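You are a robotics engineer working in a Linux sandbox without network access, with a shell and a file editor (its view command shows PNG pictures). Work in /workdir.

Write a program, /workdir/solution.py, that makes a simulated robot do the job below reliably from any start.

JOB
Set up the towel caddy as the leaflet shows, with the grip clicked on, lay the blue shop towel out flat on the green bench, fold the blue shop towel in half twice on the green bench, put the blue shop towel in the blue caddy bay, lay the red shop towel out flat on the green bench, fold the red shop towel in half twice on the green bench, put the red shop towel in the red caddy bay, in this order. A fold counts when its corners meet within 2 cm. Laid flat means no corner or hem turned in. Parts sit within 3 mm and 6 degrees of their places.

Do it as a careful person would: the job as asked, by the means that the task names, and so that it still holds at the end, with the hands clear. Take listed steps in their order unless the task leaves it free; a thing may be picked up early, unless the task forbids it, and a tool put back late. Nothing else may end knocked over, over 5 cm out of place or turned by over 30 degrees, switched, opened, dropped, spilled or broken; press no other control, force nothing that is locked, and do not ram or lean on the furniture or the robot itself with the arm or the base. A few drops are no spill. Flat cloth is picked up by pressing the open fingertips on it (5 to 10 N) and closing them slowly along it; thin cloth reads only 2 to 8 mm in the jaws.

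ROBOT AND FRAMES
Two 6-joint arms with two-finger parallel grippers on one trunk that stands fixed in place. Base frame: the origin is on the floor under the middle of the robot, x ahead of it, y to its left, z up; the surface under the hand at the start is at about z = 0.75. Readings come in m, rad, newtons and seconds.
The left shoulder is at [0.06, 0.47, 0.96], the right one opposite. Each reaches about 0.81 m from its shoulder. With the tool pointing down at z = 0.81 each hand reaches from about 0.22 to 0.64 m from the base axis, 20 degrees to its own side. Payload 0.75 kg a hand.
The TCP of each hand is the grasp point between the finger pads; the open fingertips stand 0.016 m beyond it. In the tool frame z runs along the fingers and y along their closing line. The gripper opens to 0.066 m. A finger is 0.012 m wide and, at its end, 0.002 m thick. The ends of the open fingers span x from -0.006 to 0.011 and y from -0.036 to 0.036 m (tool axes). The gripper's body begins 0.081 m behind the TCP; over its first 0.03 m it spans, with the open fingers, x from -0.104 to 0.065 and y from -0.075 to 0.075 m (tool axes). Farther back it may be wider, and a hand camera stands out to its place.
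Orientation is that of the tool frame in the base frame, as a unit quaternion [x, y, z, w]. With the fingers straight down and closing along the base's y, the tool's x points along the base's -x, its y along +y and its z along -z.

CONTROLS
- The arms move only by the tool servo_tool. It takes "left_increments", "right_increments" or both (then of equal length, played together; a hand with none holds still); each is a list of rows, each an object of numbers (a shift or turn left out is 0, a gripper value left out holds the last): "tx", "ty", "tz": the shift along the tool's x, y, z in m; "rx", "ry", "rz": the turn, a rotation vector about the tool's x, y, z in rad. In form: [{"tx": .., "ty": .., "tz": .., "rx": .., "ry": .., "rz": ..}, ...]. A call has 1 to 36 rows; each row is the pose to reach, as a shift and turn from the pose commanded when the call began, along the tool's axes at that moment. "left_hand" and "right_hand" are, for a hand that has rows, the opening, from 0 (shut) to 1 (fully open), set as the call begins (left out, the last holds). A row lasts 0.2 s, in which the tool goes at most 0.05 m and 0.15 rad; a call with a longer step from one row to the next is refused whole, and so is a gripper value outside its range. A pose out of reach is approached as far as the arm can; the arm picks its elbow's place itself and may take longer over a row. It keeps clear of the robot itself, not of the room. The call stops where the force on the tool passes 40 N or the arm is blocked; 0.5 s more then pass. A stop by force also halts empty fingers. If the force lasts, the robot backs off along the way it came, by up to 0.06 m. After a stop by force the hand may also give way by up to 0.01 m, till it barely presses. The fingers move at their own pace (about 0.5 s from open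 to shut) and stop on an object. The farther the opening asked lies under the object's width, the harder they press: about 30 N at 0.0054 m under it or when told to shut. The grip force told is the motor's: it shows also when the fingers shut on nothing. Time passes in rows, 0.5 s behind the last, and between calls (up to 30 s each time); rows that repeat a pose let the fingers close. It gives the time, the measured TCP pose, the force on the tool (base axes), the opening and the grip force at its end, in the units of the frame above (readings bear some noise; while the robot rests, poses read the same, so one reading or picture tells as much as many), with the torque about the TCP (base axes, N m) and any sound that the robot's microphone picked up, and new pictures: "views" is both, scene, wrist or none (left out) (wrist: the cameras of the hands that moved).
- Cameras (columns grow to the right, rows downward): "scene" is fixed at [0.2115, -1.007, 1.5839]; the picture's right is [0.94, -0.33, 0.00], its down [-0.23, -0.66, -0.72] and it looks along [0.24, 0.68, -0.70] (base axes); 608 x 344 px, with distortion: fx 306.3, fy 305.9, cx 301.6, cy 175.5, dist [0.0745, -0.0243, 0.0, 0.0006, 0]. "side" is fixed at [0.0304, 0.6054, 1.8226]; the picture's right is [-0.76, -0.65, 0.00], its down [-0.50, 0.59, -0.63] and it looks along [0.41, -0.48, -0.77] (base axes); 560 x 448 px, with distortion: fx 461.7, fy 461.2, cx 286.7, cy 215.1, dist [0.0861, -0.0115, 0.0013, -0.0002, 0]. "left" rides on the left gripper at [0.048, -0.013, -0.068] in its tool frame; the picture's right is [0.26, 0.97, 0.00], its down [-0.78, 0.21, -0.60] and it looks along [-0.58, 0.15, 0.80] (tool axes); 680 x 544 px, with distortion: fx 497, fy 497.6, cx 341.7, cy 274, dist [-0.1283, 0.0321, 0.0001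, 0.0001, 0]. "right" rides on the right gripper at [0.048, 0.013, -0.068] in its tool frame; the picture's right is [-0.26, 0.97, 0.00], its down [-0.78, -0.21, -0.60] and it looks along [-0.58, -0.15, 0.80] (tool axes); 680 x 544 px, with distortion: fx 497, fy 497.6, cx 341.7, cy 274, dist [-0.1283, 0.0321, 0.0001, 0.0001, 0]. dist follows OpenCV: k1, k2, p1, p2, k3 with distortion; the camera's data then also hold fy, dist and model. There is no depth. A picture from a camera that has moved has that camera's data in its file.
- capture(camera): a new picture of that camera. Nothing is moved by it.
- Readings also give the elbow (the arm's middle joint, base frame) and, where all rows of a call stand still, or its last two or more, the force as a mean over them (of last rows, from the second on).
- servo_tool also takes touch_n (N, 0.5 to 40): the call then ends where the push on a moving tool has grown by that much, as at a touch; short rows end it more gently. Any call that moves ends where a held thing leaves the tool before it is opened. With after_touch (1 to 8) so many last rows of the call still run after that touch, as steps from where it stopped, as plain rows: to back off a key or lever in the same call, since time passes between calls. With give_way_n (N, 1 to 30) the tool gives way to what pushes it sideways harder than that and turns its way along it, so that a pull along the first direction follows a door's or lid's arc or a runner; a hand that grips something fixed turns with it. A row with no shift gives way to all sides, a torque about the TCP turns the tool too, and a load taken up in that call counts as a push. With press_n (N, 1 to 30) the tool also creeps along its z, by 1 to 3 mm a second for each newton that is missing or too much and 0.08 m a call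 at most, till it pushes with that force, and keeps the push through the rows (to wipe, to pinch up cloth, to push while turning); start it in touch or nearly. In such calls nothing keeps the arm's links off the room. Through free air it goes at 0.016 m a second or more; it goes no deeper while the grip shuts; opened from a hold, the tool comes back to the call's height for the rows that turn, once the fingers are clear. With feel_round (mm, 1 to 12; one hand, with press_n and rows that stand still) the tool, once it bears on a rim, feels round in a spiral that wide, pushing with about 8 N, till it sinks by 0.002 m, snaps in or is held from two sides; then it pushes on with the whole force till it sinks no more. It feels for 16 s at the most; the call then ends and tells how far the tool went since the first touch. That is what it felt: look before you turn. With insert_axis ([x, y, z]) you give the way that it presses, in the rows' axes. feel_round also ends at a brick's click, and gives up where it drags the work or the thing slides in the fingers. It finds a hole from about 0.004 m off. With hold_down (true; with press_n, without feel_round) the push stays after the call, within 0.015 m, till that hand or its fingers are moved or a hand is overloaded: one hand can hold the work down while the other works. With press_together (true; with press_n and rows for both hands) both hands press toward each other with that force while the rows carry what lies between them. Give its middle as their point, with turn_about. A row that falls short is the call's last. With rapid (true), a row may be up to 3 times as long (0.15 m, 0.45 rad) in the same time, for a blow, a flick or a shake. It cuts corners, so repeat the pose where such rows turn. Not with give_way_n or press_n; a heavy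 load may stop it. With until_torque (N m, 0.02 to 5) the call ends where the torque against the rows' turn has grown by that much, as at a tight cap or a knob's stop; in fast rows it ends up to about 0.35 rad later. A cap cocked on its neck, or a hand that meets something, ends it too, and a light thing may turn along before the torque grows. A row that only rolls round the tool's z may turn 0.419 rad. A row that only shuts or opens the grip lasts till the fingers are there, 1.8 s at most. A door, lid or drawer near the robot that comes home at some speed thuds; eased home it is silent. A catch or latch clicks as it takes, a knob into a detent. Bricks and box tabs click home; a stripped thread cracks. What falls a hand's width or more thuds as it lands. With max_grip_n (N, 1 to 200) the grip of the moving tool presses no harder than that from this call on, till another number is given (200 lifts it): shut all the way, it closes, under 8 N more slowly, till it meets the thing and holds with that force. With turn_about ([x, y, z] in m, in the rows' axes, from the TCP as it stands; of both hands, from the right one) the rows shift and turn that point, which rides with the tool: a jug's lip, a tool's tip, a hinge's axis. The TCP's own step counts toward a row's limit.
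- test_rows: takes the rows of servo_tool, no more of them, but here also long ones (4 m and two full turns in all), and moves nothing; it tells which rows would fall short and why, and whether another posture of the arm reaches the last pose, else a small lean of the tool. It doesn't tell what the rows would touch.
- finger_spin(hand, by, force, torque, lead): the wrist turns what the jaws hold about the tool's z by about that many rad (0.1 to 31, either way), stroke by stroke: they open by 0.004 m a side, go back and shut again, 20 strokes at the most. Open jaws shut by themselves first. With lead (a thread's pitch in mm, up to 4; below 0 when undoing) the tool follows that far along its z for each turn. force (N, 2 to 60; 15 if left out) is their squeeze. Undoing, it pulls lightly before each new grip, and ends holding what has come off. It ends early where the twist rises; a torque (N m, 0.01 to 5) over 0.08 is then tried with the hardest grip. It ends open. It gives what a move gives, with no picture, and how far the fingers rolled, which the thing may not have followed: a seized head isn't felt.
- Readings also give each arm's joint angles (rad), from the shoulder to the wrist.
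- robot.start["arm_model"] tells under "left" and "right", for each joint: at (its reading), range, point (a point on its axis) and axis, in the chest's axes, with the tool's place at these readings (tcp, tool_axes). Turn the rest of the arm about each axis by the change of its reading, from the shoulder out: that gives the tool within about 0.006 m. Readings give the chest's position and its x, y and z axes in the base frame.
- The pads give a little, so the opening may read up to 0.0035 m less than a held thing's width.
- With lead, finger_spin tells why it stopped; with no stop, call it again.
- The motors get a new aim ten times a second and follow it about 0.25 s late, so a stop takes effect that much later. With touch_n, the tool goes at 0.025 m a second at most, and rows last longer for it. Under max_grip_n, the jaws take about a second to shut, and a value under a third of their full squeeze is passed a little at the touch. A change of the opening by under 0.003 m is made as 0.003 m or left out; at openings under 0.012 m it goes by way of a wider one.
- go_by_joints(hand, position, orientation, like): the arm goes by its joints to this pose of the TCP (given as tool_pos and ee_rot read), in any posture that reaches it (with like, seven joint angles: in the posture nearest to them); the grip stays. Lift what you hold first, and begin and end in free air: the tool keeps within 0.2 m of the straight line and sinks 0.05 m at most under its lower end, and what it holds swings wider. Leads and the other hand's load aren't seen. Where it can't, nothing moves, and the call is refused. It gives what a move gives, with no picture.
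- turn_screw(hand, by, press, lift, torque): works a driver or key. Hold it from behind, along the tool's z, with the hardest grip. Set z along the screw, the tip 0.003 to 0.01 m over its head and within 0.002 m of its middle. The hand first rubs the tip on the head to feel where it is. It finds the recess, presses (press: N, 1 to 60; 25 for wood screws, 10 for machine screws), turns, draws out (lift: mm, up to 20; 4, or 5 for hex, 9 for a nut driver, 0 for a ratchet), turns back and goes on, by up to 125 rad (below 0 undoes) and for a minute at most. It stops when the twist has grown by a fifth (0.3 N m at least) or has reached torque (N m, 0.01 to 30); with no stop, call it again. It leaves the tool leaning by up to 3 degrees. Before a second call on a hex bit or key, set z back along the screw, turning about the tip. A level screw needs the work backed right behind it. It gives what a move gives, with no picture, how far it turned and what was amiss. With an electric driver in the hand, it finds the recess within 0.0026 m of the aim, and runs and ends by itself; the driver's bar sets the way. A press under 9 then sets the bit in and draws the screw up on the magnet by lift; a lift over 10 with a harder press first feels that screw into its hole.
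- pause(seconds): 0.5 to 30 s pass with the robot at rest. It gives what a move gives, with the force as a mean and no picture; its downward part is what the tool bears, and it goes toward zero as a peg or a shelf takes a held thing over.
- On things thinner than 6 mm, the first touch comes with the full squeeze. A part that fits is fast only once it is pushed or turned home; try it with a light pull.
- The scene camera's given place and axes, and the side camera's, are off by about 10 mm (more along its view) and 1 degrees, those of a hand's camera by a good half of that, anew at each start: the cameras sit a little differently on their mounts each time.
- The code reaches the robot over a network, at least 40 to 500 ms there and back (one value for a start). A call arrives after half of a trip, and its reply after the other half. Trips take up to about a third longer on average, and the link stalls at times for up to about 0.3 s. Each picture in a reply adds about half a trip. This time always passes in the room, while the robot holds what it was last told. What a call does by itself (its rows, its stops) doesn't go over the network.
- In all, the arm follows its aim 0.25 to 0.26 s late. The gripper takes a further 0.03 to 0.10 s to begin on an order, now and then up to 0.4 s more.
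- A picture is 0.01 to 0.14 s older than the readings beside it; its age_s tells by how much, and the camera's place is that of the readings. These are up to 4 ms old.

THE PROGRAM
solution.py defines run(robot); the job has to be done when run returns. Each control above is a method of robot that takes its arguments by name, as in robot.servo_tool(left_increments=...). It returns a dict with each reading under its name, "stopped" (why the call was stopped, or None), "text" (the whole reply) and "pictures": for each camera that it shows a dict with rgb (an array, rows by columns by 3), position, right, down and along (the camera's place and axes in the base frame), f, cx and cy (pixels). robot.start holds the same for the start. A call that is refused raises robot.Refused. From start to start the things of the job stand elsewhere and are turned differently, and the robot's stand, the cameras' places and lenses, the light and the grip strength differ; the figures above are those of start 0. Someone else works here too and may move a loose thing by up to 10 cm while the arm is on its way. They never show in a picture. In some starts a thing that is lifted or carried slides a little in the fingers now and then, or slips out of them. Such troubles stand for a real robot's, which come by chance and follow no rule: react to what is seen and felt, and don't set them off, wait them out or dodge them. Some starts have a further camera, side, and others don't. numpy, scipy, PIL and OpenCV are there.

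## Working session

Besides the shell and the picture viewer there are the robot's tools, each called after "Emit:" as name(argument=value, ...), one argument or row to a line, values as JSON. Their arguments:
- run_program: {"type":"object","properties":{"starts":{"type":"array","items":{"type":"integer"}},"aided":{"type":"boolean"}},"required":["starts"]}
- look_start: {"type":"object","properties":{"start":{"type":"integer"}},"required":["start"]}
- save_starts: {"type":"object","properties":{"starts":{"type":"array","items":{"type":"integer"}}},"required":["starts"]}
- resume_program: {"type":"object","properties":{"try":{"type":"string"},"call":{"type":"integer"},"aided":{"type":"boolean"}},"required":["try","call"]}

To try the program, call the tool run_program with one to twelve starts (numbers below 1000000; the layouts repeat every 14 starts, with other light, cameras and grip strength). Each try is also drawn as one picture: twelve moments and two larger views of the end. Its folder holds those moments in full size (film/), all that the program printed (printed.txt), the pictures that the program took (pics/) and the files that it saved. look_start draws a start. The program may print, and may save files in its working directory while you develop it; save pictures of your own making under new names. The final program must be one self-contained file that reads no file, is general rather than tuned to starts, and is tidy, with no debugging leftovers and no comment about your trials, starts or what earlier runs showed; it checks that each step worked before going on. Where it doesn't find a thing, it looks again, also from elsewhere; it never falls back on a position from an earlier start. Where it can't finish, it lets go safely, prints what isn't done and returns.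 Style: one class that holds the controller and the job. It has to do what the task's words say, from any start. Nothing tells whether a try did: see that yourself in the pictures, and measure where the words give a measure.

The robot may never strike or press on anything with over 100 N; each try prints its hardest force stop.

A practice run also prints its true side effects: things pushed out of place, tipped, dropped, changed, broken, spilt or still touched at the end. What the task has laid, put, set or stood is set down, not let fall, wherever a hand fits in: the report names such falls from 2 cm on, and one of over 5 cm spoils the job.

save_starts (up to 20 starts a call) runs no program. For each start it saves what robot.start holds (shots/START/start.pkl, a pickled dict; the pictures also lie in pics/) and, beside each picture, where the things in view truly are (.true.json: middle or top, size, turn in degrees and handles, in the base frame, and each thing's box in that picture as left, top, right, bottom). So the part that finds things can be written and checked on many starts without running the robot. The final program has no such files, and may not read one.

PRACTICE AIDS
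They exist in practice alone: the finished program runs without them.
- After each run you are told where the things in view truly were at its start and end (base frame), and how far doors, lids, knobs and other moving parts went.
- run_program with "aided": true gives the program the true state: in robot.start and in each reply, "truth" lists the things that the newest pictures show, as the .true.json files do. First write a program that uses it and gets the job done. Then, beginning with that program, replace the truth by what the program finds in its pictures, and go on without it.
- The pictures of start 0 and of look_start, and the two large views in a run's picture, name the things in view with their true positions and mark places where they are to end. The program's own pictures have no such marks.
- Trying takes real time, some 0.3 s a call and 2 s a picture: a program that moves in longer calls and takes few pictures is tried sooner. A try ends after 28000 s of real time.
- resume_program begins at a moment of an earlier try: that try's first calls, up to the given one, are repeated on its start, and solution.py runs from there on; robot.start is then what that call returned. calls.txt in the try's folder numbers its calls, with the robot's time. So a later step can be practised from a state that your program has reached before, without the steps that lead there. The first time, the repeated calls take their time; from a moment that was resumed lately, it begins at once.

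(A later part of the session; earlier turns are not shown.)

View /workdir/v/a.png

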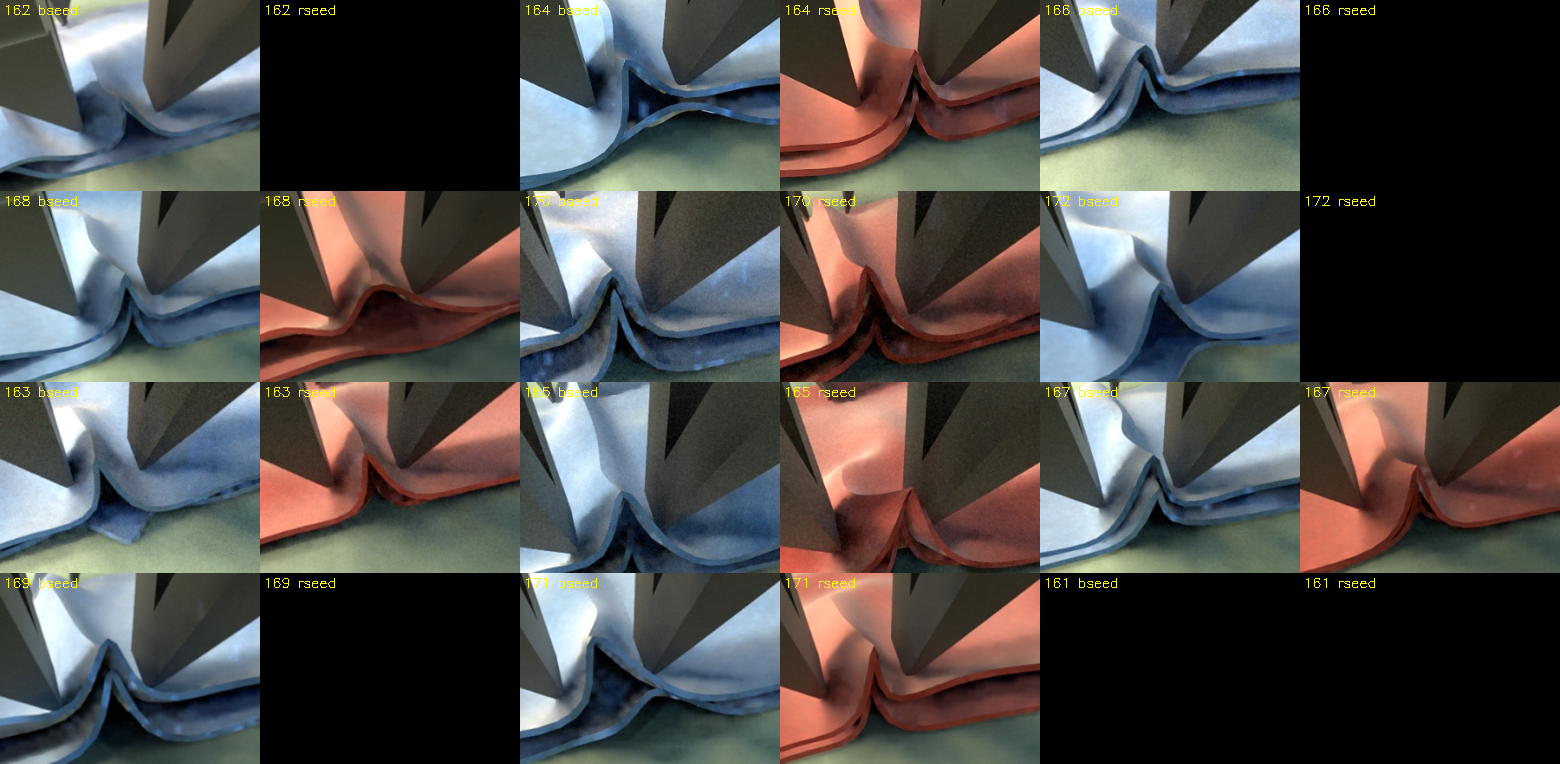

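```bash
cd /workdir && cat > an8.py <<'E'
# follow the corners through the stow: protrusion toward the open end, relative to BO
import sys,glob,re,numpy as np
f=lambda a:str(np.round(a).astype(int).tolist()).replace(' ','')
def arr(l,tag): return np.array(eval('[['+l.split(tag)[1].split('[[',1)[1].lstrip('[').split(']]')[0]+']]'),float)
for d in sorted(glob.glob(f'runs/{sys.argv[1]}*')):
    L=open(d+'/log.txt').read().split('\n')
    for i,l in enumerate(L):
        if 'TRUE scooped' in l:
            j=[k for k in range(i) if 'TRUE plumb' in L[k]][-1]
            A=arr([x for x in L[:j] if 'SEEN' in x][-1],'TRUE'); S=[arr(x,'TRUE') for x in L[j:i] if 'SEEN' in x]
            o=np.argsort(-A[:,0]); BO,LI=sorted(o[:2],key=lambda k:-A[k,2]); TO,UI=sorted(o[2:],key=lambda k:-A[k,2]); K=[LI,UI,TO]
            rel=lambda C,e=[0,1,0]:f((C[K]-C[BO])@np.array(e))
            v=[x for x in L[:i] if 'VARIANT' in x][-1]
            out=[d[14:],v.split()[3][0],v[-2],'fold',rel(S[0],[-1,0,0]),'staged',rel(S[-1]),'scoop',rel(arr(l,'scooped'))]
            for x in L[i+1:i+14]:
                m=re.search(r'TRUE (on rim|in bay|stow\d)',x)
                if m: C=arr(x,m.group(1)); out+=[m.group(1),rel(C)+'z'+f(C[[BO,TO],2])]
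            x=[x for x in L[i:i+18] if 'SEEN' in x and 'TRUE [[' in x]
            if x and arr(x[0],'TRUE')[:,1].mean()<-200: out+=['end',rel(arr(x[0],'TRUE')),x[0].split('sides ')[1].split(' curl')[0].replace(' ','')]
            print(*out,'w',[x.split()[-1] for x in L[i:i+14] if '] width ' in x],L[i-1].split(',')[-1])
E
python3 an8.py 072; grep -v "unmoved\|saved" runs/072_start161/log.txt | sed -n 2,40p | cut -c1-200; echo; grep -v "unmoved\|saved" runs/072_start171/log.txt | sed -n 2,48p | cut -c1-200
```

```text
163 b 1 fold [14,10,9] staged [12,10,8] scoop [13,10,5] on rim [1,-5,-3]z[2,18] in bay [-8,-12,-18]z[8,13] end [-7,-10,-16] [139,126,128,151] w ['0.0035']  0.0037]]
163 r 0 fold [2,3,2] staged [2,3,2] scoop [1,2,-9] on rim [2,2,-3]z[1,8] in bay [-2,-3,-14]z[7,24] end [-2,-3,-9] [133,137,128,143] w ['0.0073']  0.0075]]
164 b 0 fold [16,3,3] staged [14,4,4] scoop [13,4,2] on rim [13,3,3]z[3,12] in bay [1,-10,-21]z[12,20] end [2,-9,-19] [143,134,133,144] w ['0.003']  0.0065]]
164 r 0 fold [9,14,6] staged [11,17,11] scoop [11,18,10] on rim [11,16,0]z[1,1] in bay [3,3,-11]z[9,7] end [3,3,-11] [135,131,139,158] w ['0.003']  0.0078]]
165 b 0 fold [12,11,19] staged [12,10,17] scoop [14,13,19] on rim [7,7,15]z[1,1] in bay [-3,0,7]z[10,14] end [-3,0,6] [152,124,135,139] w ['0.0035']  0.0035]]
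166 b 1 fold [5,7,6] staged [5,7,6] scoop [5,7,6] on rim [5,9,12]z[2,2] in bay [-4,-2,0]z[7,17] end [-4,-2,-1] [133,141,134,138] w ['0.0053']  0.0067]]
167 b 1 fold [5,8,8] staged [5,7,7] scoop [5,8,8] on rim [7,10,16]z[3,3] in bay [-4,0,0]z[8,18] end [-4,0,-1] [136,141,128,140] w ['0.0049']  0.0068]]
167 r 0 fold [11,19,11] staged [11,18,11] scoop [11,17,0] on rim [9,13,-2]z[2,14] in bay [2,2,-15]z[8,23] end [2,2,-14] [139,137,135,135] w ['0.0031']  0.0031]]
168 b 0 fold [4,10,4] staged [4,12,5] scoop [5,13,3] on rim [1,9,-10]z[3,9] in bay [-14,-11,-37]z[11,23] end [-14,-11,-36] [135,144,143,135] w ['0.0069']  0.0069]]
168 r 0 fold [19,-7,-11] staged [21,-4,-9] scoop [22,-5,-13] on rim [24,-7,-1]z[1,23] in bay [9,-30,-41]z[7,25] end [10,-28,-32] [140,151,137,143] w ['0.0063']  0.0072]]
170 b 1 fold [5,6,3] staged [5,6,3] scoop [5,6,0] on rim [7,8,4]z[3,7] in bay [-2,-1,-12]z[7,13] end [-1,0,-10] [136,139,134,138] w ['0.0075']  0.0081]]
170 r 1 fold [12,13,13] staged [12,13,13] scoop [11,12,9] on rim [4,5,-2]z[1,11] in bay [-11,-9,-24]z[9,21] end [-11,-9,-23] [141,143,128,141] w ['0.0041']  0.0067]]
171 b 1 fold [7,8,-7] staged [8,10,-6] scoop [9,11,-6] on rim [7,-2,-23]z[2,12] in bay [-6,-20,-37]z[25,47] end [-5,-18,-33] [149,127,136,112] w ['0.0031']  0.0034]]
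171 r 0 fold [18,23,15] staged [19,23,15] scoop [17,22,1] on rim [18,22,1]z[1,13] in bay [10,10,-8]z[17,53] end [9,9,-1] [135,132,130,120] w ['0.004']  0.0043]]
[33 60s] calibration 15 [300, 166, 205, 188, 160, 162, 193, 222, 230, 83, 175, 276, 244, 172] 11 [1.3, 1.3, 1.3, 1.3, 2.6, 0.653, 0.761, 1.8, 1.7, 0.903, 1.4, 0.987, 0.871, 1.1]
[37 66s] divider find [0.2, None, 0.75, None, 0.16, None, 0.72, None]
[37 66s] divider best [[191.1, 0.5, 5.8], [0.1, -0.1, 0.2]]
[43 76s] shut 0.007 [[189.0, 0.7, 4.1], [0.1, -0.0, -0.1]]
[46 79s] held 0.346 [0.00519, -0.125, -0.247, -1.8, -0.0101, -0.00331]
[46 79s] track False [0.0, 0.0, 0.0, 0.0, 0.0, 0.0]
[49 87s] entered None -2.2 [-3.1, -1.4, -7.3] 0.007
[50 91s] entered None -1.9 [1.7, -0.4, 5.1] 0.007
[52 93s] press 4 [-0.7, 0.3, 53.6] [0.2, -0.5, 12.4]
[59 101s] seated divider 0.853 [0.649, 146] [0.579, -0.683, 0.109, -7.4, -10.8, -5.4]
[63 105s] grip find [0.69, 0.38, None, 0.31, None, 0.29]
[63 105s] grip best [[50.3, -0.8, 6.0], [-0.0, 0.0, -0.1]]
[66 109s] hover [0.385, 30, [[50.5, -0.9, 6.0], [-0.0, 0.0, 0.0]]]
[69 113s] shut 0.0192 [[50.2, -0.4, 5.4], [0.2, 0.1, -0.0]]
[72 116s] held 0.911 [-0.0248, 0.796, -0.539, 0.207, -0.0556, 0.0168]
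[72 116s] track True [0.467, -0.888, 0.0, 0.0, 0.0, 0.21]
[75 124s] entered None -0.723 [1.8, 0.4, -6.2] 0.0192
[76 128s] entered None -2.1 [-2.9, -1.9, 4.3] 0.0192
[78 130s] press 4 [-1.1, -0.5, 76.4] [3.6, -0.5, 17.4]
[79 131s] press 8 [-1.0, -0.5, 76.3] [2.5, 2.0, 24.2]
[80] TEXT ['heard: snap']
[80 132s] press 12 [-1.3, -0.6, 75.1] [-12.0, -1.4, 26.6]
[87 140s] seated grip 1.0 [1.0, 112] [0.407, 0.435, 0.664, 0.126, 0.0477, 1.5]
[91 143s] red clip find [0.77, 0.94, 0.52, 0.44, 0.51, 0.39]
[91 143s] red clip best [[-41.6, -0.1, 5.9], [-0.0, -0.0, 0.1]]
[94 147s] hover [0.99, 99, [[-41.3, -0.3, 5.9], [-0.0, -0.0, 0.1]]]
[97 152s] shut 0.0488 [[-41.4, -0.2, 4.9], [0.0, -0.1, 0.2]]
[100 155s] held 1.0 [0.379, 0.00585, -0.325, -0.00309, 0.00399, -0.0192]
[100 155s] track False [0.0, 0.0, 0.0, 0.0, 0.0, 0.0]
[103 164s] MISS None {'right': [2.0, 1.0, 7.0]}
[103 164s] entered None 7.1 [4.0, 0.0, 15.5] 0.0488
[106 168s] held 1.0 [-0.0282, 0.0026, -0.123, 0.00601, -0.385, -0.0221]
[106 168s] track False [0.0, 0.0, 0.0, 0.0, 0.0, 0.0]
[109 177s] MISS None {'right': [2.0, 1.0, 7.0]}
[109 177s] entered None 7.2 [-1.4, -0.3, 14.0] 0.0488
[112 180s] held 1.0 [-0.052, 0.0036, -0.129, 0.00553, 0.45, -0.0235]
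[112 180s] track True [0.416, -0.681, 0.0, 0.0, 0.0, -1.7]
[115 189s] MISS None {'right': [2.0, 1.0, 7.0]}
[115 189s] entered None 7.3 [2.5, 0.2, 14.4] 0.0488

[33 71s] calibration 15 [287, 175, 202, 178, 162, 172, 188, 209, 237, 81, 158, 270, 75, 235, 155] 11 [0.882, 0.767, 1.1, 1.6, 0.655, 1.0, 1.4, 1.3, 1.2, 0.757, 0.557, 0.794, 0.663, 0.975, 0.58]
[37 78s] divider find [0.13, None, 0.73, None, 0.15, None, 0.74, None]
[37 78s] divider best [[191.0, -0.1, 5.8], [0.0, -0.2, 0.0]]
[43 89s] shut 0.0071 [[190.7, -1.4, 5.5], [-0.1, -0.0, -0.1]]
[46 93s] held 0.433 [0.00208, 0.328, 0.024, 4.4, -0.0037, -0.0122]
[46 93s] track False [0.0, 0.0, 0.0, 0.0, 0.0, 0.0]
[49 102s] entered None -1.6 [3.0, -1.1, -6.8] 0.0071
[50 106s] entered None -0.907 [0.5, 2.0, 7.5] 0.0071
[51 108s] MISS None {'right': [3.0, 3.0, 14.0]}
[52 109s] press 4 [0.7, 1.1, 71.0] [-5.7, 1.1, 9.6]
[59 120s] seated divider 1.0 [0.33, 71] [-0.0924, -3.4, 0.254, 25.6, 3.3, -2.1]
[65 130s] shut 0.0071 [[-0.9, -0.4, 10.3], [-0.3, 0.0, 0.0]]
[68 134s] held 0.0551 [-0.0, -0.0, -0.00246, -0.447, -0.0, 0.00172]
[68 134s] track False [0.0, 0.0, 0.0, 0.0, 0.0, 0.0]
[71 143s] entered None -3.9 [2.0, -0.1, -7.5] 0.0071
[72 147s] entered None -2.7 [3.5, 0.8, 5.1] 0.0071
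[74 150s] press 4 [0.2, 0.2, 60.1] [2.9, 3.2, 19.3]
[81 160s] seated divider 1.0 [0.245, 53] [-0.0797, -2.6, -0.358, 33.6, 2.9, -3.3]
[87 171s] shut 0.0071 [[-1.8, 0.8, 9.4], [0.1, -0.2, 0.4]]
[90 174s] held 0.0315 [0.000917, 0.0, 0.034, 1.5, 0.0, -0.00561]
[90 174s] track False [0.0, 0.0, 0.0, 0.0, 0.0, 0.0]
[93 183s] entered None -3.7 [0.7, -0.8, -8.5] 0.0071
[94 188s] entered None -1.6 [4.6, 0.7, 5.7] 0.0071
[96 191s] press 4 [0.9, -0.4, 59.7] [2.4, -2.1, 21.4]
[103 201s] seated divider 1.0 [0.253, 55] [-0.00844, -3.1, -0.515, 61.1, 0.0623, -1.3]
[109 212s] shut 0.0071 [[-0.1, 0.8, 10.5], [0.1, 0.1, 0.1]]
[112 215s] held 0.0394 [0.0, -0.0, 0.0157, 0.504, 0.0, -0.00193]
[112 215s] track False [0.0, 0.0, 0.0, 0.0, 0.0, 0.0]
[115 224s] entered None -4.3 [-1.7, -1.9, -7.9] 0.0071
[116 228s] entered None -1.5 [2.2, -0.3, 6.3] 0.0071
[118 232s] press 4 [0.0, 0.4, 59.5] [3.8, 0.0, 18.3]
[125 243s] seated divider 1.0 [0.312, 67] [-0.0224, -3.5, -0.2, 29.8, 1.6, -2.0]
[131 253s] shut 0.0071 [[-0.9, -0.8, 11.0], [0.1, 0.1, -0.1]]
[134 257s] held 0.0551 [0.000595, -0.0, 0.0217, 0.892, 0.0, -0.00343]
[134 257s] track False [0.0, 0.0, 0.0, 0.0, 0.0, 0.0]
[137 265s] entered None -4.7 [0.0, 0.1, -9.3] 0.0071
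[138 270s] entered None -3.4 [3.7, 0.8, 4.2] 0.0071
[140 273s] press 4 [-0.5, -1.0, 60.5] [-13.0, -2.8, 14.1]
[147 284s] seated divider 1.0 [0.33, 71] [-0.0481, -3.6, -0.287, 27.9, 2.3, -2.2]
[153 294s] shut 0.0071 [[-0.7, 0.1, 10.4], [-0.2, 0.0, 0.2]]
[156 297s] held 0.0394 [0.0, -0.0, 0.00287, -0.109, 0.0, 0.0]
[156 297s] track False [0.0, 0.0, 0.0, 0.0, 0.0, 0.0]
[159 306s] entered None -4.2 [-0.3, -0.4, -9.4] 0.0071
[160 310s] entered None -2.2 [2.2, -0.3, 6.1] 0.0071
[162 314s] press 4 [0.3, 0.2, 59.8] [8.0, 2.6, 19.7]
[169 324s] seated divider 1.0 [0.348, 75] [-0.0492, -3.7, -0.596, 17.5, 1.9, -1.8]
[169 324s] ASSEMBLY FAILED the divider is not in its place
```

```bash
cd /workdir && cat src/p5_caddy.py
```

```text
    # ----------------------------------------------------------------------- caddy

    def view_caddy(self, u, v, distance, yaw, pitch):
        """The right hand's view of a place in the caddy's frame, or None where it has no way there."""
        mount = self.arms["right"].mount
        rotation = hand_down(np.radians(yaw), np.radians(pitch)) @ mount[1]
        pose = compose(self.caddy, compose(((u, v, 0.03) - distance * rotation[:, 2], rotation), invert(mount)))
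        return self.look("right") if self.clear_of_room(pose) and self.try_jump("right", pose) else None

    def place_caddy(self, pose):
        self.caddy = (at(pose[0], 0), turn([0, 0, bearing(pose[1][:, 0])]))

    def track_caddy(self, view, reaches=(16, 8, 4, 3)):
        """Brings the caddy's place up to date from a view. Tells whether enough of it showed."""
        fit = self.fit_model(view, self.caddy, self.caddy_edges, reaches, [0.003, 0.003, 1e-5, 1e-4, 1e-4, 0.01])
        if not fit or fit.support < max(40, 0.6 * fit.traced):
            return False
        self.place_caddy(fit.pose)
        return True

    def survey(self, places):
        """Views of places in and round the caddy, with the caddy's own place checked first."""
        for _ in range(3):
            views = list(filter(None, (self.view_caddy(*place) for place in places)))
            sights = [sight for view in views for sight in [self.sight_caddy(view, self.caddy, 0)] if sight]
            sight = max(sights, key=lambda sight: sight.support, default=None)
            if sight and sight.support > 90 and self.track_caddy(sight.view):
                return views
            self.place_caddy(self.find_caddy().pose)
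        raise JobError("the caddy is not to be seen")

    def sight_part(self, part, view, guess, spread, reaches=(24, 12, 6, 4, 3), any_colour=False):
        """The fit of a part near a guessed pose, with the share of its silhouette that was found."""
        fit = self.fit_model(view, guess, lambda eye: self.part_edges(part, eye, any_colour), reaches, spread)
        if fit:
            points = np.concatenate([line.points for line in self.part_edges(part, fit.camera[0])])
            in_sight = sample(view.masks["seen"], project(view, fit.camera, points)[None]).sum()
            fit.share = fit.support / max(in_sight, 0.5 * len(points))
        return fit

    def resight_part(self, part, view, guess, spread, wide):
        """The fit of a part that is most likely still at the guess; it is sought widely only if that fits better."""
        near = self.sight_part(part, view, guess, np.divide(spread, 5), (7, 4, 3))
        far = self.sight_part(part, view, guess, spread, (wide, wide // 2, 8, 4, 3))
        return far if far and far.share > max(0.55, near.share + 0.25 if near else 0) else near

    @staticmethod
    def colour_on(part, view, pose):
        """How much of the part's top has the part's colour, if it is at this pose; None if that is out of sight."""
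        (half, _), (_, height) = part.outline[-2:]
        top = [(u * part.thick, v * half, height - 0.005) for u in (-0.25, 0, 0.25) for v in np.linspace(-0.75, 0.75, 9)]
        pixels = project(view, compose(invert(pose), view.camera), top)[None]
        seen = sample(view.masks["seen"], pixels)
        return (seen * sample(view.masks[part.colour], pixels)).sum() / seen.sum() if seen.mean() > 0.4 else None

    def search_part(self, part, views):
        """Rough poses at which the views show the part standing."""
        step, height, length = 0.002, part.outline[1][1], 2 * part.outline[0][0]
        points = grid((0.16, -0.66), (0.72, 0.1), step, FLOOR + height)
        votes = []
        for view in views:
            pixels = pixels_of(view, points)
            vote = sample(view.masks["seen"], pixels) * (2 * sample(view.masks[part.colour], pixels) - 1)
            if part.colour in LABELS:
                drop = (view.camera[0][2] - BENCH_Z - FLOOR) / (view.camera[0][2] - points[0, 0, 2])
                behind = (view.camera[0] + drop * (points - view.camera[0]) - self.caddy[0]) @ self.caddy[1]
                vote[(np.abs(behind[..., 0] - LABELS[part.colour]) < 0.028) & (np.abs(behind[..., 1]) < 0.058)
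                     & (vote > 0)] = 0.3
            votes.append(vote)
        least = np.min(votes, 0)
        shape = np.where(least < -0.5, -1, np.max(votes, 0)).astype(np.float32)
        x, y = np.mgrid[-55:56, -55:56] * step
        yaws, scores = bearing(self.caddy[1][:, 0]) + np.arange(-15, 15) * np.pi / 30, []
        for yaw in yaws:
            beyond = np.maximum(np.abs(x * np.cos(yaw) + y * np.sin(yaw)) - part.thick / 2,
                                np.abs(y * np.cos(yaw) - x * np.sin(yaw)) - length / 2)
            core, ring = beyond < 0, (beyond > 0.002) & (beyond < 0.01)
            scores.append(cv2.filter2D(shape, -1, core / core.sum() - 0.7 * ring / ring.sum()))
        score, best, poses = np.max(scores, 0), np.argmax(scores, 0), []
        for _ in range(3):
            k = np.unravel_index(score.argmax(), score.shape)
            inside = (np.abs((points[k] - self.caddy[0]) @ self.caddy[1])[:2] < [CADDY_U, CADDY_V]).all()
            poses.append((at(points[k], FLOOR * inside), turn([0, 0, yaws[best[k]]])))
            score[np.linalg.norm(points - points[k], axis=2) < 0.02] = -1
        return poses

    def find_part(self, part):
        """The pose at which the part stands."""
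        for places in SURVEYS:
            views = self.survey(places)
            guesses = self.search_part(part, views)
            if part is DIVIDER:
                guesses.append(compose(self.caddy, placed(*SPARE_SLOT)))
            fits = [self.sight_part(part, view, guess, STANDING) for guess in guesses for view in views]
            self.log(part.name, "find", [fit and round(float(fit.share), 2) for fit in fits])
            fits = [fit for fit in fits if fit and all(
                colour is None or colour > 0.6 for colour in (self.colour_on(part, view, fit.pose) for view in views))]
            best = max(fits, key=lambda fit: fit.share, default=None)
            self.log(part.name, "best", best and self.rel(best.pose))
            if best and best.share > 0.4:
                return best.pose
        raise JobError(f"the {part.name} is not to be seen")

    @staticmethod
    def grasp_of(part):
        """The tool's pose on the part, in the part's frame."""
        return fingertips_at((0, 0, part.hold), hand_down(0.0 if part.by_ends else np.pi / 2, part.pitch))

    @staticmethod
    def play_of(part):
        """The freedoms in which a held part may lie off its place between the fingers."""
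        return np.array([1, 0, 1, 0, 1, 0] if part.by_ends else [0, 1, 1, 1, 0, 0])

    def holds(self, part):
        size = 2 * part.outline[0][0] if part.by_ends else part.thick
        return abs(self.width("right") - size + 0.001) < 0.003

    def pick_part(self, part, pose, fixed):
        """Takes the part and lifts it clear of the caddy's rim. Tells whether it is held.

        fixed says that the part sits in the caddy's slots or on its wall, and so goes with the caddy.
        """
        grasp, inside = self.grasp_of(part), compose(invert(self.caddy), pose)
        self.jump("right", raised(compose(pose, grasp), 0.12))
        self.move({"right": raised(compose(pose, grasp), 0.06)}, grip={"right": 1.0})
        view = self.look("right")
        if fixed:
            if not self.track_caddy(view) and part is DIVIDER:
                return False
            pose = compose(self.caddy, inside)
        else:
            fit = self.resight_part(part, view, pose, STANDING, 24)
            self.log("hover", fit and (fit.share, fit.support, self.rel(fit.pose)))
            if fit and fit.share > 0.6:
                pose = fit.pose
            elif not fit or fit.share < 0.2 or (self.colour_on(part, view, pose) or 0) < 0.8:
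                return False
        goal = compose(pose, grasp)
        self.move({"right": raised(goal, 0.035)}, grip={"right": 1.0 if part.by_ends else (part.thick + 0.016) / JAW})
        self.move({"right": goal}, speed=0.08, rest=1)
        self.hold(["right"], grip={"right": 0.0}, max_grip_n=200)
        self.log("shut", self.width("right"), self.rel(compose(self.pose("right"), invert(grasp))))
        shift = gap(placed(), compose(grasp, compose(invert(self.pose("right")), pose)))
        self.held = compose(invert(grasp), nudge(placed(), shift * self.play_of(part)))
        if self.holds(part):
            self.move({"right": raised(goal, RIM + 0.005)}, speed=0.08)
        return self.holds(part)

    def part_at(self, part, u=0.0, v=0.0, z=0.0, lean=0.0):
        """The tool's pose that has the held part this far off its seat."""
        offset = (np.add(part.seat, (u, v, z)), turn([0, lean, 0]))
        return compose(compose(self.caddy, offset), invert(self.held))

    @staticmethod
    def silhouette(part, view, pose, margin):
        """The pixels that the part covers at this pose."""
        body = [(u * (part.thick / 2 + margin), side * (v + margin), z + margin * np.sign(z - 0.001))
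                for v, z in part.outline for u in (-1, 1) for side in (-1, 1)]
        pixels = np.clip(project(view, compose(invert(pose), view.camera), body), -3000, 3000)
        return cv2.fillConvexPoly(np.zeros(view.rgb.shape[:2], np.uint8), cv2.convexHull(pixels.astype(np.int32)), 1) > 0

    def sight_held(self, part, view, bumped):
        """Brings the held part's pose in the tool frame up to date; a bumped clip may have swung between the pads."""
        def match(pose):
            inside = self.silhouette(part, view, pose, 0.0) & (view.masks["seen"] > 0)
            return 2 * (inside & coloured).sum() - inside.sum()

        guess = compose(view.tool, self.held)
        coloured = cv2.morphologyEx(view.masks[part.colour], cv2.MORPH_CLOSE, np.ones((15, 15))) > 0
        if bumped and part.by_ends:
            best = max((compose(compose(view.tool, (PAD, turn([0, angle, 0]))), compose((-PAD, np.eye(3)), self.held))
                        for angle in np.linspace(0, 2.3 * part.lean, 21)), key=match)
            guess = best if match(best) > 1.15 * match(guess) else guess
        spread = np.where(self.play_of(part), [0.003] * 3 + [0.08] * 3, [0.0001] * 3 + [0.001] * 3)
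        fit = self.resight_part(part, view, guess, spread, 48)
        self.log("held", fit and fit.share, fit and gap(placed(), compose(invert(compose(view.tool, self.held)), fit.pose)) * 1000)
        self.held = compose(invert(view.tool), fit.pose if fit and fit.share > 0.55 else guess)

    def carry_part(self, part, bumped):
        """Brings the held part over its seat, by way of a look at the caddy and at the part in the fingers."""
        u, v, z = compose(invert(self.caddy), compose(self.pose("right"), self.held))[0] - part.seat
        crossing = part.by_ends and (part.pause != 0 or u * part.seat[0] < -0.8 * part.seat[0] ** 2)
        over = max(z, (0.105 if crossing else RIM + 0.012) - part.seat[2], part.entry + 0.02)
        self.move({"right": [self.part_at(part, u, v, over), self.part_at(part, part.pause, 0, over)]}, speed=0.15)
        view = self.look("right")
        self.sight_held(part, view, bumped)
        hidden = self.silhouette(part, view, compose(view.tool, self.held), 0.002)
        for mask in view.masks.values():
            mask[hidden] = 0
        before = self.caddy
        tracked = self.track_caddy(view)
        self.log("track", tracked, gap(before, self.caddy) * 1000)
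        self.move({"right": [self.part_at(part, z=over), self.part_at(part, part.beside, 0, part.entry + 0.018, part.lean)]},
                  speed=0.1)
        self.move({"right": self.part_at(part, part.beside, 0, part.entry + 0.003, part.lean)}, speed=0.025)

    def insert_part(self, part, aside):
        """Feels the held part into its place: it sways across the caddy, slides along it and straightens up.

        Tells whether it went in.
        """
        beside, lean, push = part.beside, part.lean, part.feel
        rim, ledge = part.entry - 0.002, part.entry - part.notch - 0.0006
        keys = [(0, beside, 0, rim + 0.004, lean, 0), (3, beside, 0, rim, lean, 1)]
        keys += [(5 + 2 * k, beside, sway, rim, lean, 2) for k, sway in enumerate((0.002, -0.002, 0.0013, -0.001, 0))]
        keys += [(15, beside, 0, ledge, lean, push), (21, -beside, 0, ledge, lean, push),
                 (26, -0.5 * beside, 0, ledge - 0.001, 0, push), (27, -0.4 * beside, 0, ledge - 0.001, 0, push),
                 (31, 0, 0, ledge - 0.008, 0, 1), (32, 0, 0, ledge - 0.008, 0, 1)]
        marks, *columns = zip(*keys)
        u, v, z, lean, push = (np.interp(np.arange(1, marks[-1] + 1), marks, column) for column in columns)
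        path = [self.part_at(part, *row) for row in zip(u, v + aside, z, lean)]
        for rows in (slice(0, 15), slice(15, None)):
            stopped = self.follow({"right": path[rows]}, forces={"right": np.outer(push[rows], -UP)})
            short = self.pose("right")[0][2] - path[rows][-1][0][2]
            self.log("entered", stopped, short * 1000, self.state["right_contact_force"], self.width("right"))
            if stopped or short > (0.002 if rows.start else 0.004) or not self.holds(part):
                return False
        return True

    def press(self, force):
        """Pushes straight down with growing force, till something clicks. Tells whether it did."""
        (x, y, _), rotation = self.arms["right"].goal
        for push in range(4, force + 1, 4):
            pose = (np.array([x, y, self.pose("right")[0][2] - 0.001]), rotation)
            stopped = self.follow({"right": [pose] * 2}, forces={"right": -push * UP})
            self.log("press", push, self.rel((fingertips_of(self.pose("right")), self.caddy[1]))[0], self.state["right_contact_force"])
            clicked = "heard" in self.state["text"]
            if stopped or clicked:
                break
        self.follow({"right": [self.pose("right")]})
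        return clicked

    def push_home(self, part):
        """Pushes on the part's top with the shut fingers. Tells whether it clicked."""
        top = np.add(part.seat, (0, 0, part.outline[-1][1] + 0.004))
        pose = compose(self.caddy, fingertips_at(top, hand_down(0.0, part.pitch)))
        self.move({"right": at(self.pose("right")[0], top[2] + 0.04)})
        self.move({"right": raised(pose, 0.02)}, grip={"right": 0.0})
        self.move({"right": pose}, speed=0.06)
        return self.press(part.push)

    def settle_clip(self, part):
        """Rocks the clip between the loose fingers till it sinks into its notch, and pushes it home."""
        self.hold(["right"], grip={"right": (2 * part.outline[0][0] + 0.003) / JAW})
        pose, across = self.pose("right"), self.caddy[1][:, 1]
        self.follow({"right": [(pose[0] + 0.001 * sway * across, pose[1])
                               for sway in (2, 4, 4, 1, -2, -4, -4, -1, 2, 2.5, 0, -1, 0)]})
        self.hold(["right"], grip={"right": 1.0})
        return self.push_home(part)

    def fit_part(self, part):
        """Puts the held part in its place and lets go of it. Tells whether it clicked."""
        for attempt, aside in enumerate((0.0, 0.0, 0.003, -0.003, 0.006, -0.006)):
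            self.carry_part(part, attempt > 0)
            if not self.holds(part):
                return False
            if self.insert_part(part, aside):
                break
            self.move({"right": self.pose("right")[0] + 0.025 * UP}, speed=0.08)
        else:
            raise JobError(f"the {part.name} does not go into its place")
        self.move({"right": self.part_at(part, 0, aside, 0.005 if part.by_ends else 0.002)}, speed=0.05)
        if part.by_ends:
            return self.settle_clip(part)
        clicked = self.press(part.push)
        self.hold(["right"], grip={"right": (part.thick + 0.02) / JAW})
        return clicked

    def check_seat(self, part):
        """Looks at the part's place. Tells whether the part is there, and whether it sits right."""
        self.move({"right": at(self.pose("right")[0], 0.15)}, grip={"right": max(self.arms["right"].opening, 0.1)})
        self.hold(["right"], grip={"right": 1.0})
        view = self.survey([part.view])[0]
        seat = compose(self.caddy, placed(*part.seat))
        fit = self.sight_part(part, view, seat, [0.0003, 0.002, 0.002, 0.05, 0.005, 0.005], (8, 5, 4), True)
        colour = self.colour_on(part, view, seat) or 0
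        off = gap(placed(), compose(invert(seat), fit.pose)) if fit else np.ones(6)
        self.log("seated", part.name, colour, fit and (fit.share, fit.support), off * 1000)
        return colour > 0.55, colour > 0.55 and bool(fit) and fit.share > 0.55 and abs(off[2]) < 0.0025 and abs(off[3]) < 0.05

    def install(self, part):
        there = False
        for attempt in range(6):
            if there and part is GRIP:
                clicked = self.push_home(part)
            elif there and part.by_ends and attempt % 3:
                grasp = compose(compose(self.caddy, raised(placed(*part.seat), 0.005)), self.grasp_of(part))
                self.jump("right", raised(grasp, 0.08))
                self.move({"right": [raised(grasp, 0.03), grasp]}, speed=0.08)
                clicked = self.settle_clip(part)
            else:
                pose = compose(self.caddy, raised(placed(*part.seat), 0.005)) if there else self.find_part(part)
                parked = np.abs(compose(invert(self.caddy), pose)[0] - SPARE_SLOT).max() < 0.006 and part is DIVIDER
                pose = compose(self.caddy, placed(*SPARE_SLOT)) if parked else pose
                clicked = self.pick_part(part, pose, there or parked) and self.fit_part(part)
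                self.hold(["right"], grip={"right": min(1.0, (self.width("right") + 0.012) / JAW)})
            there, right = self.check_seat(part)
            if clicked and there if part is GRIP else right:
                return
        raise JobError(f"the {part.name} is not in its place")

    def set_up_caddy(self):
        for part in PARTS:
            self.install(part)
            self.mark(part)
```

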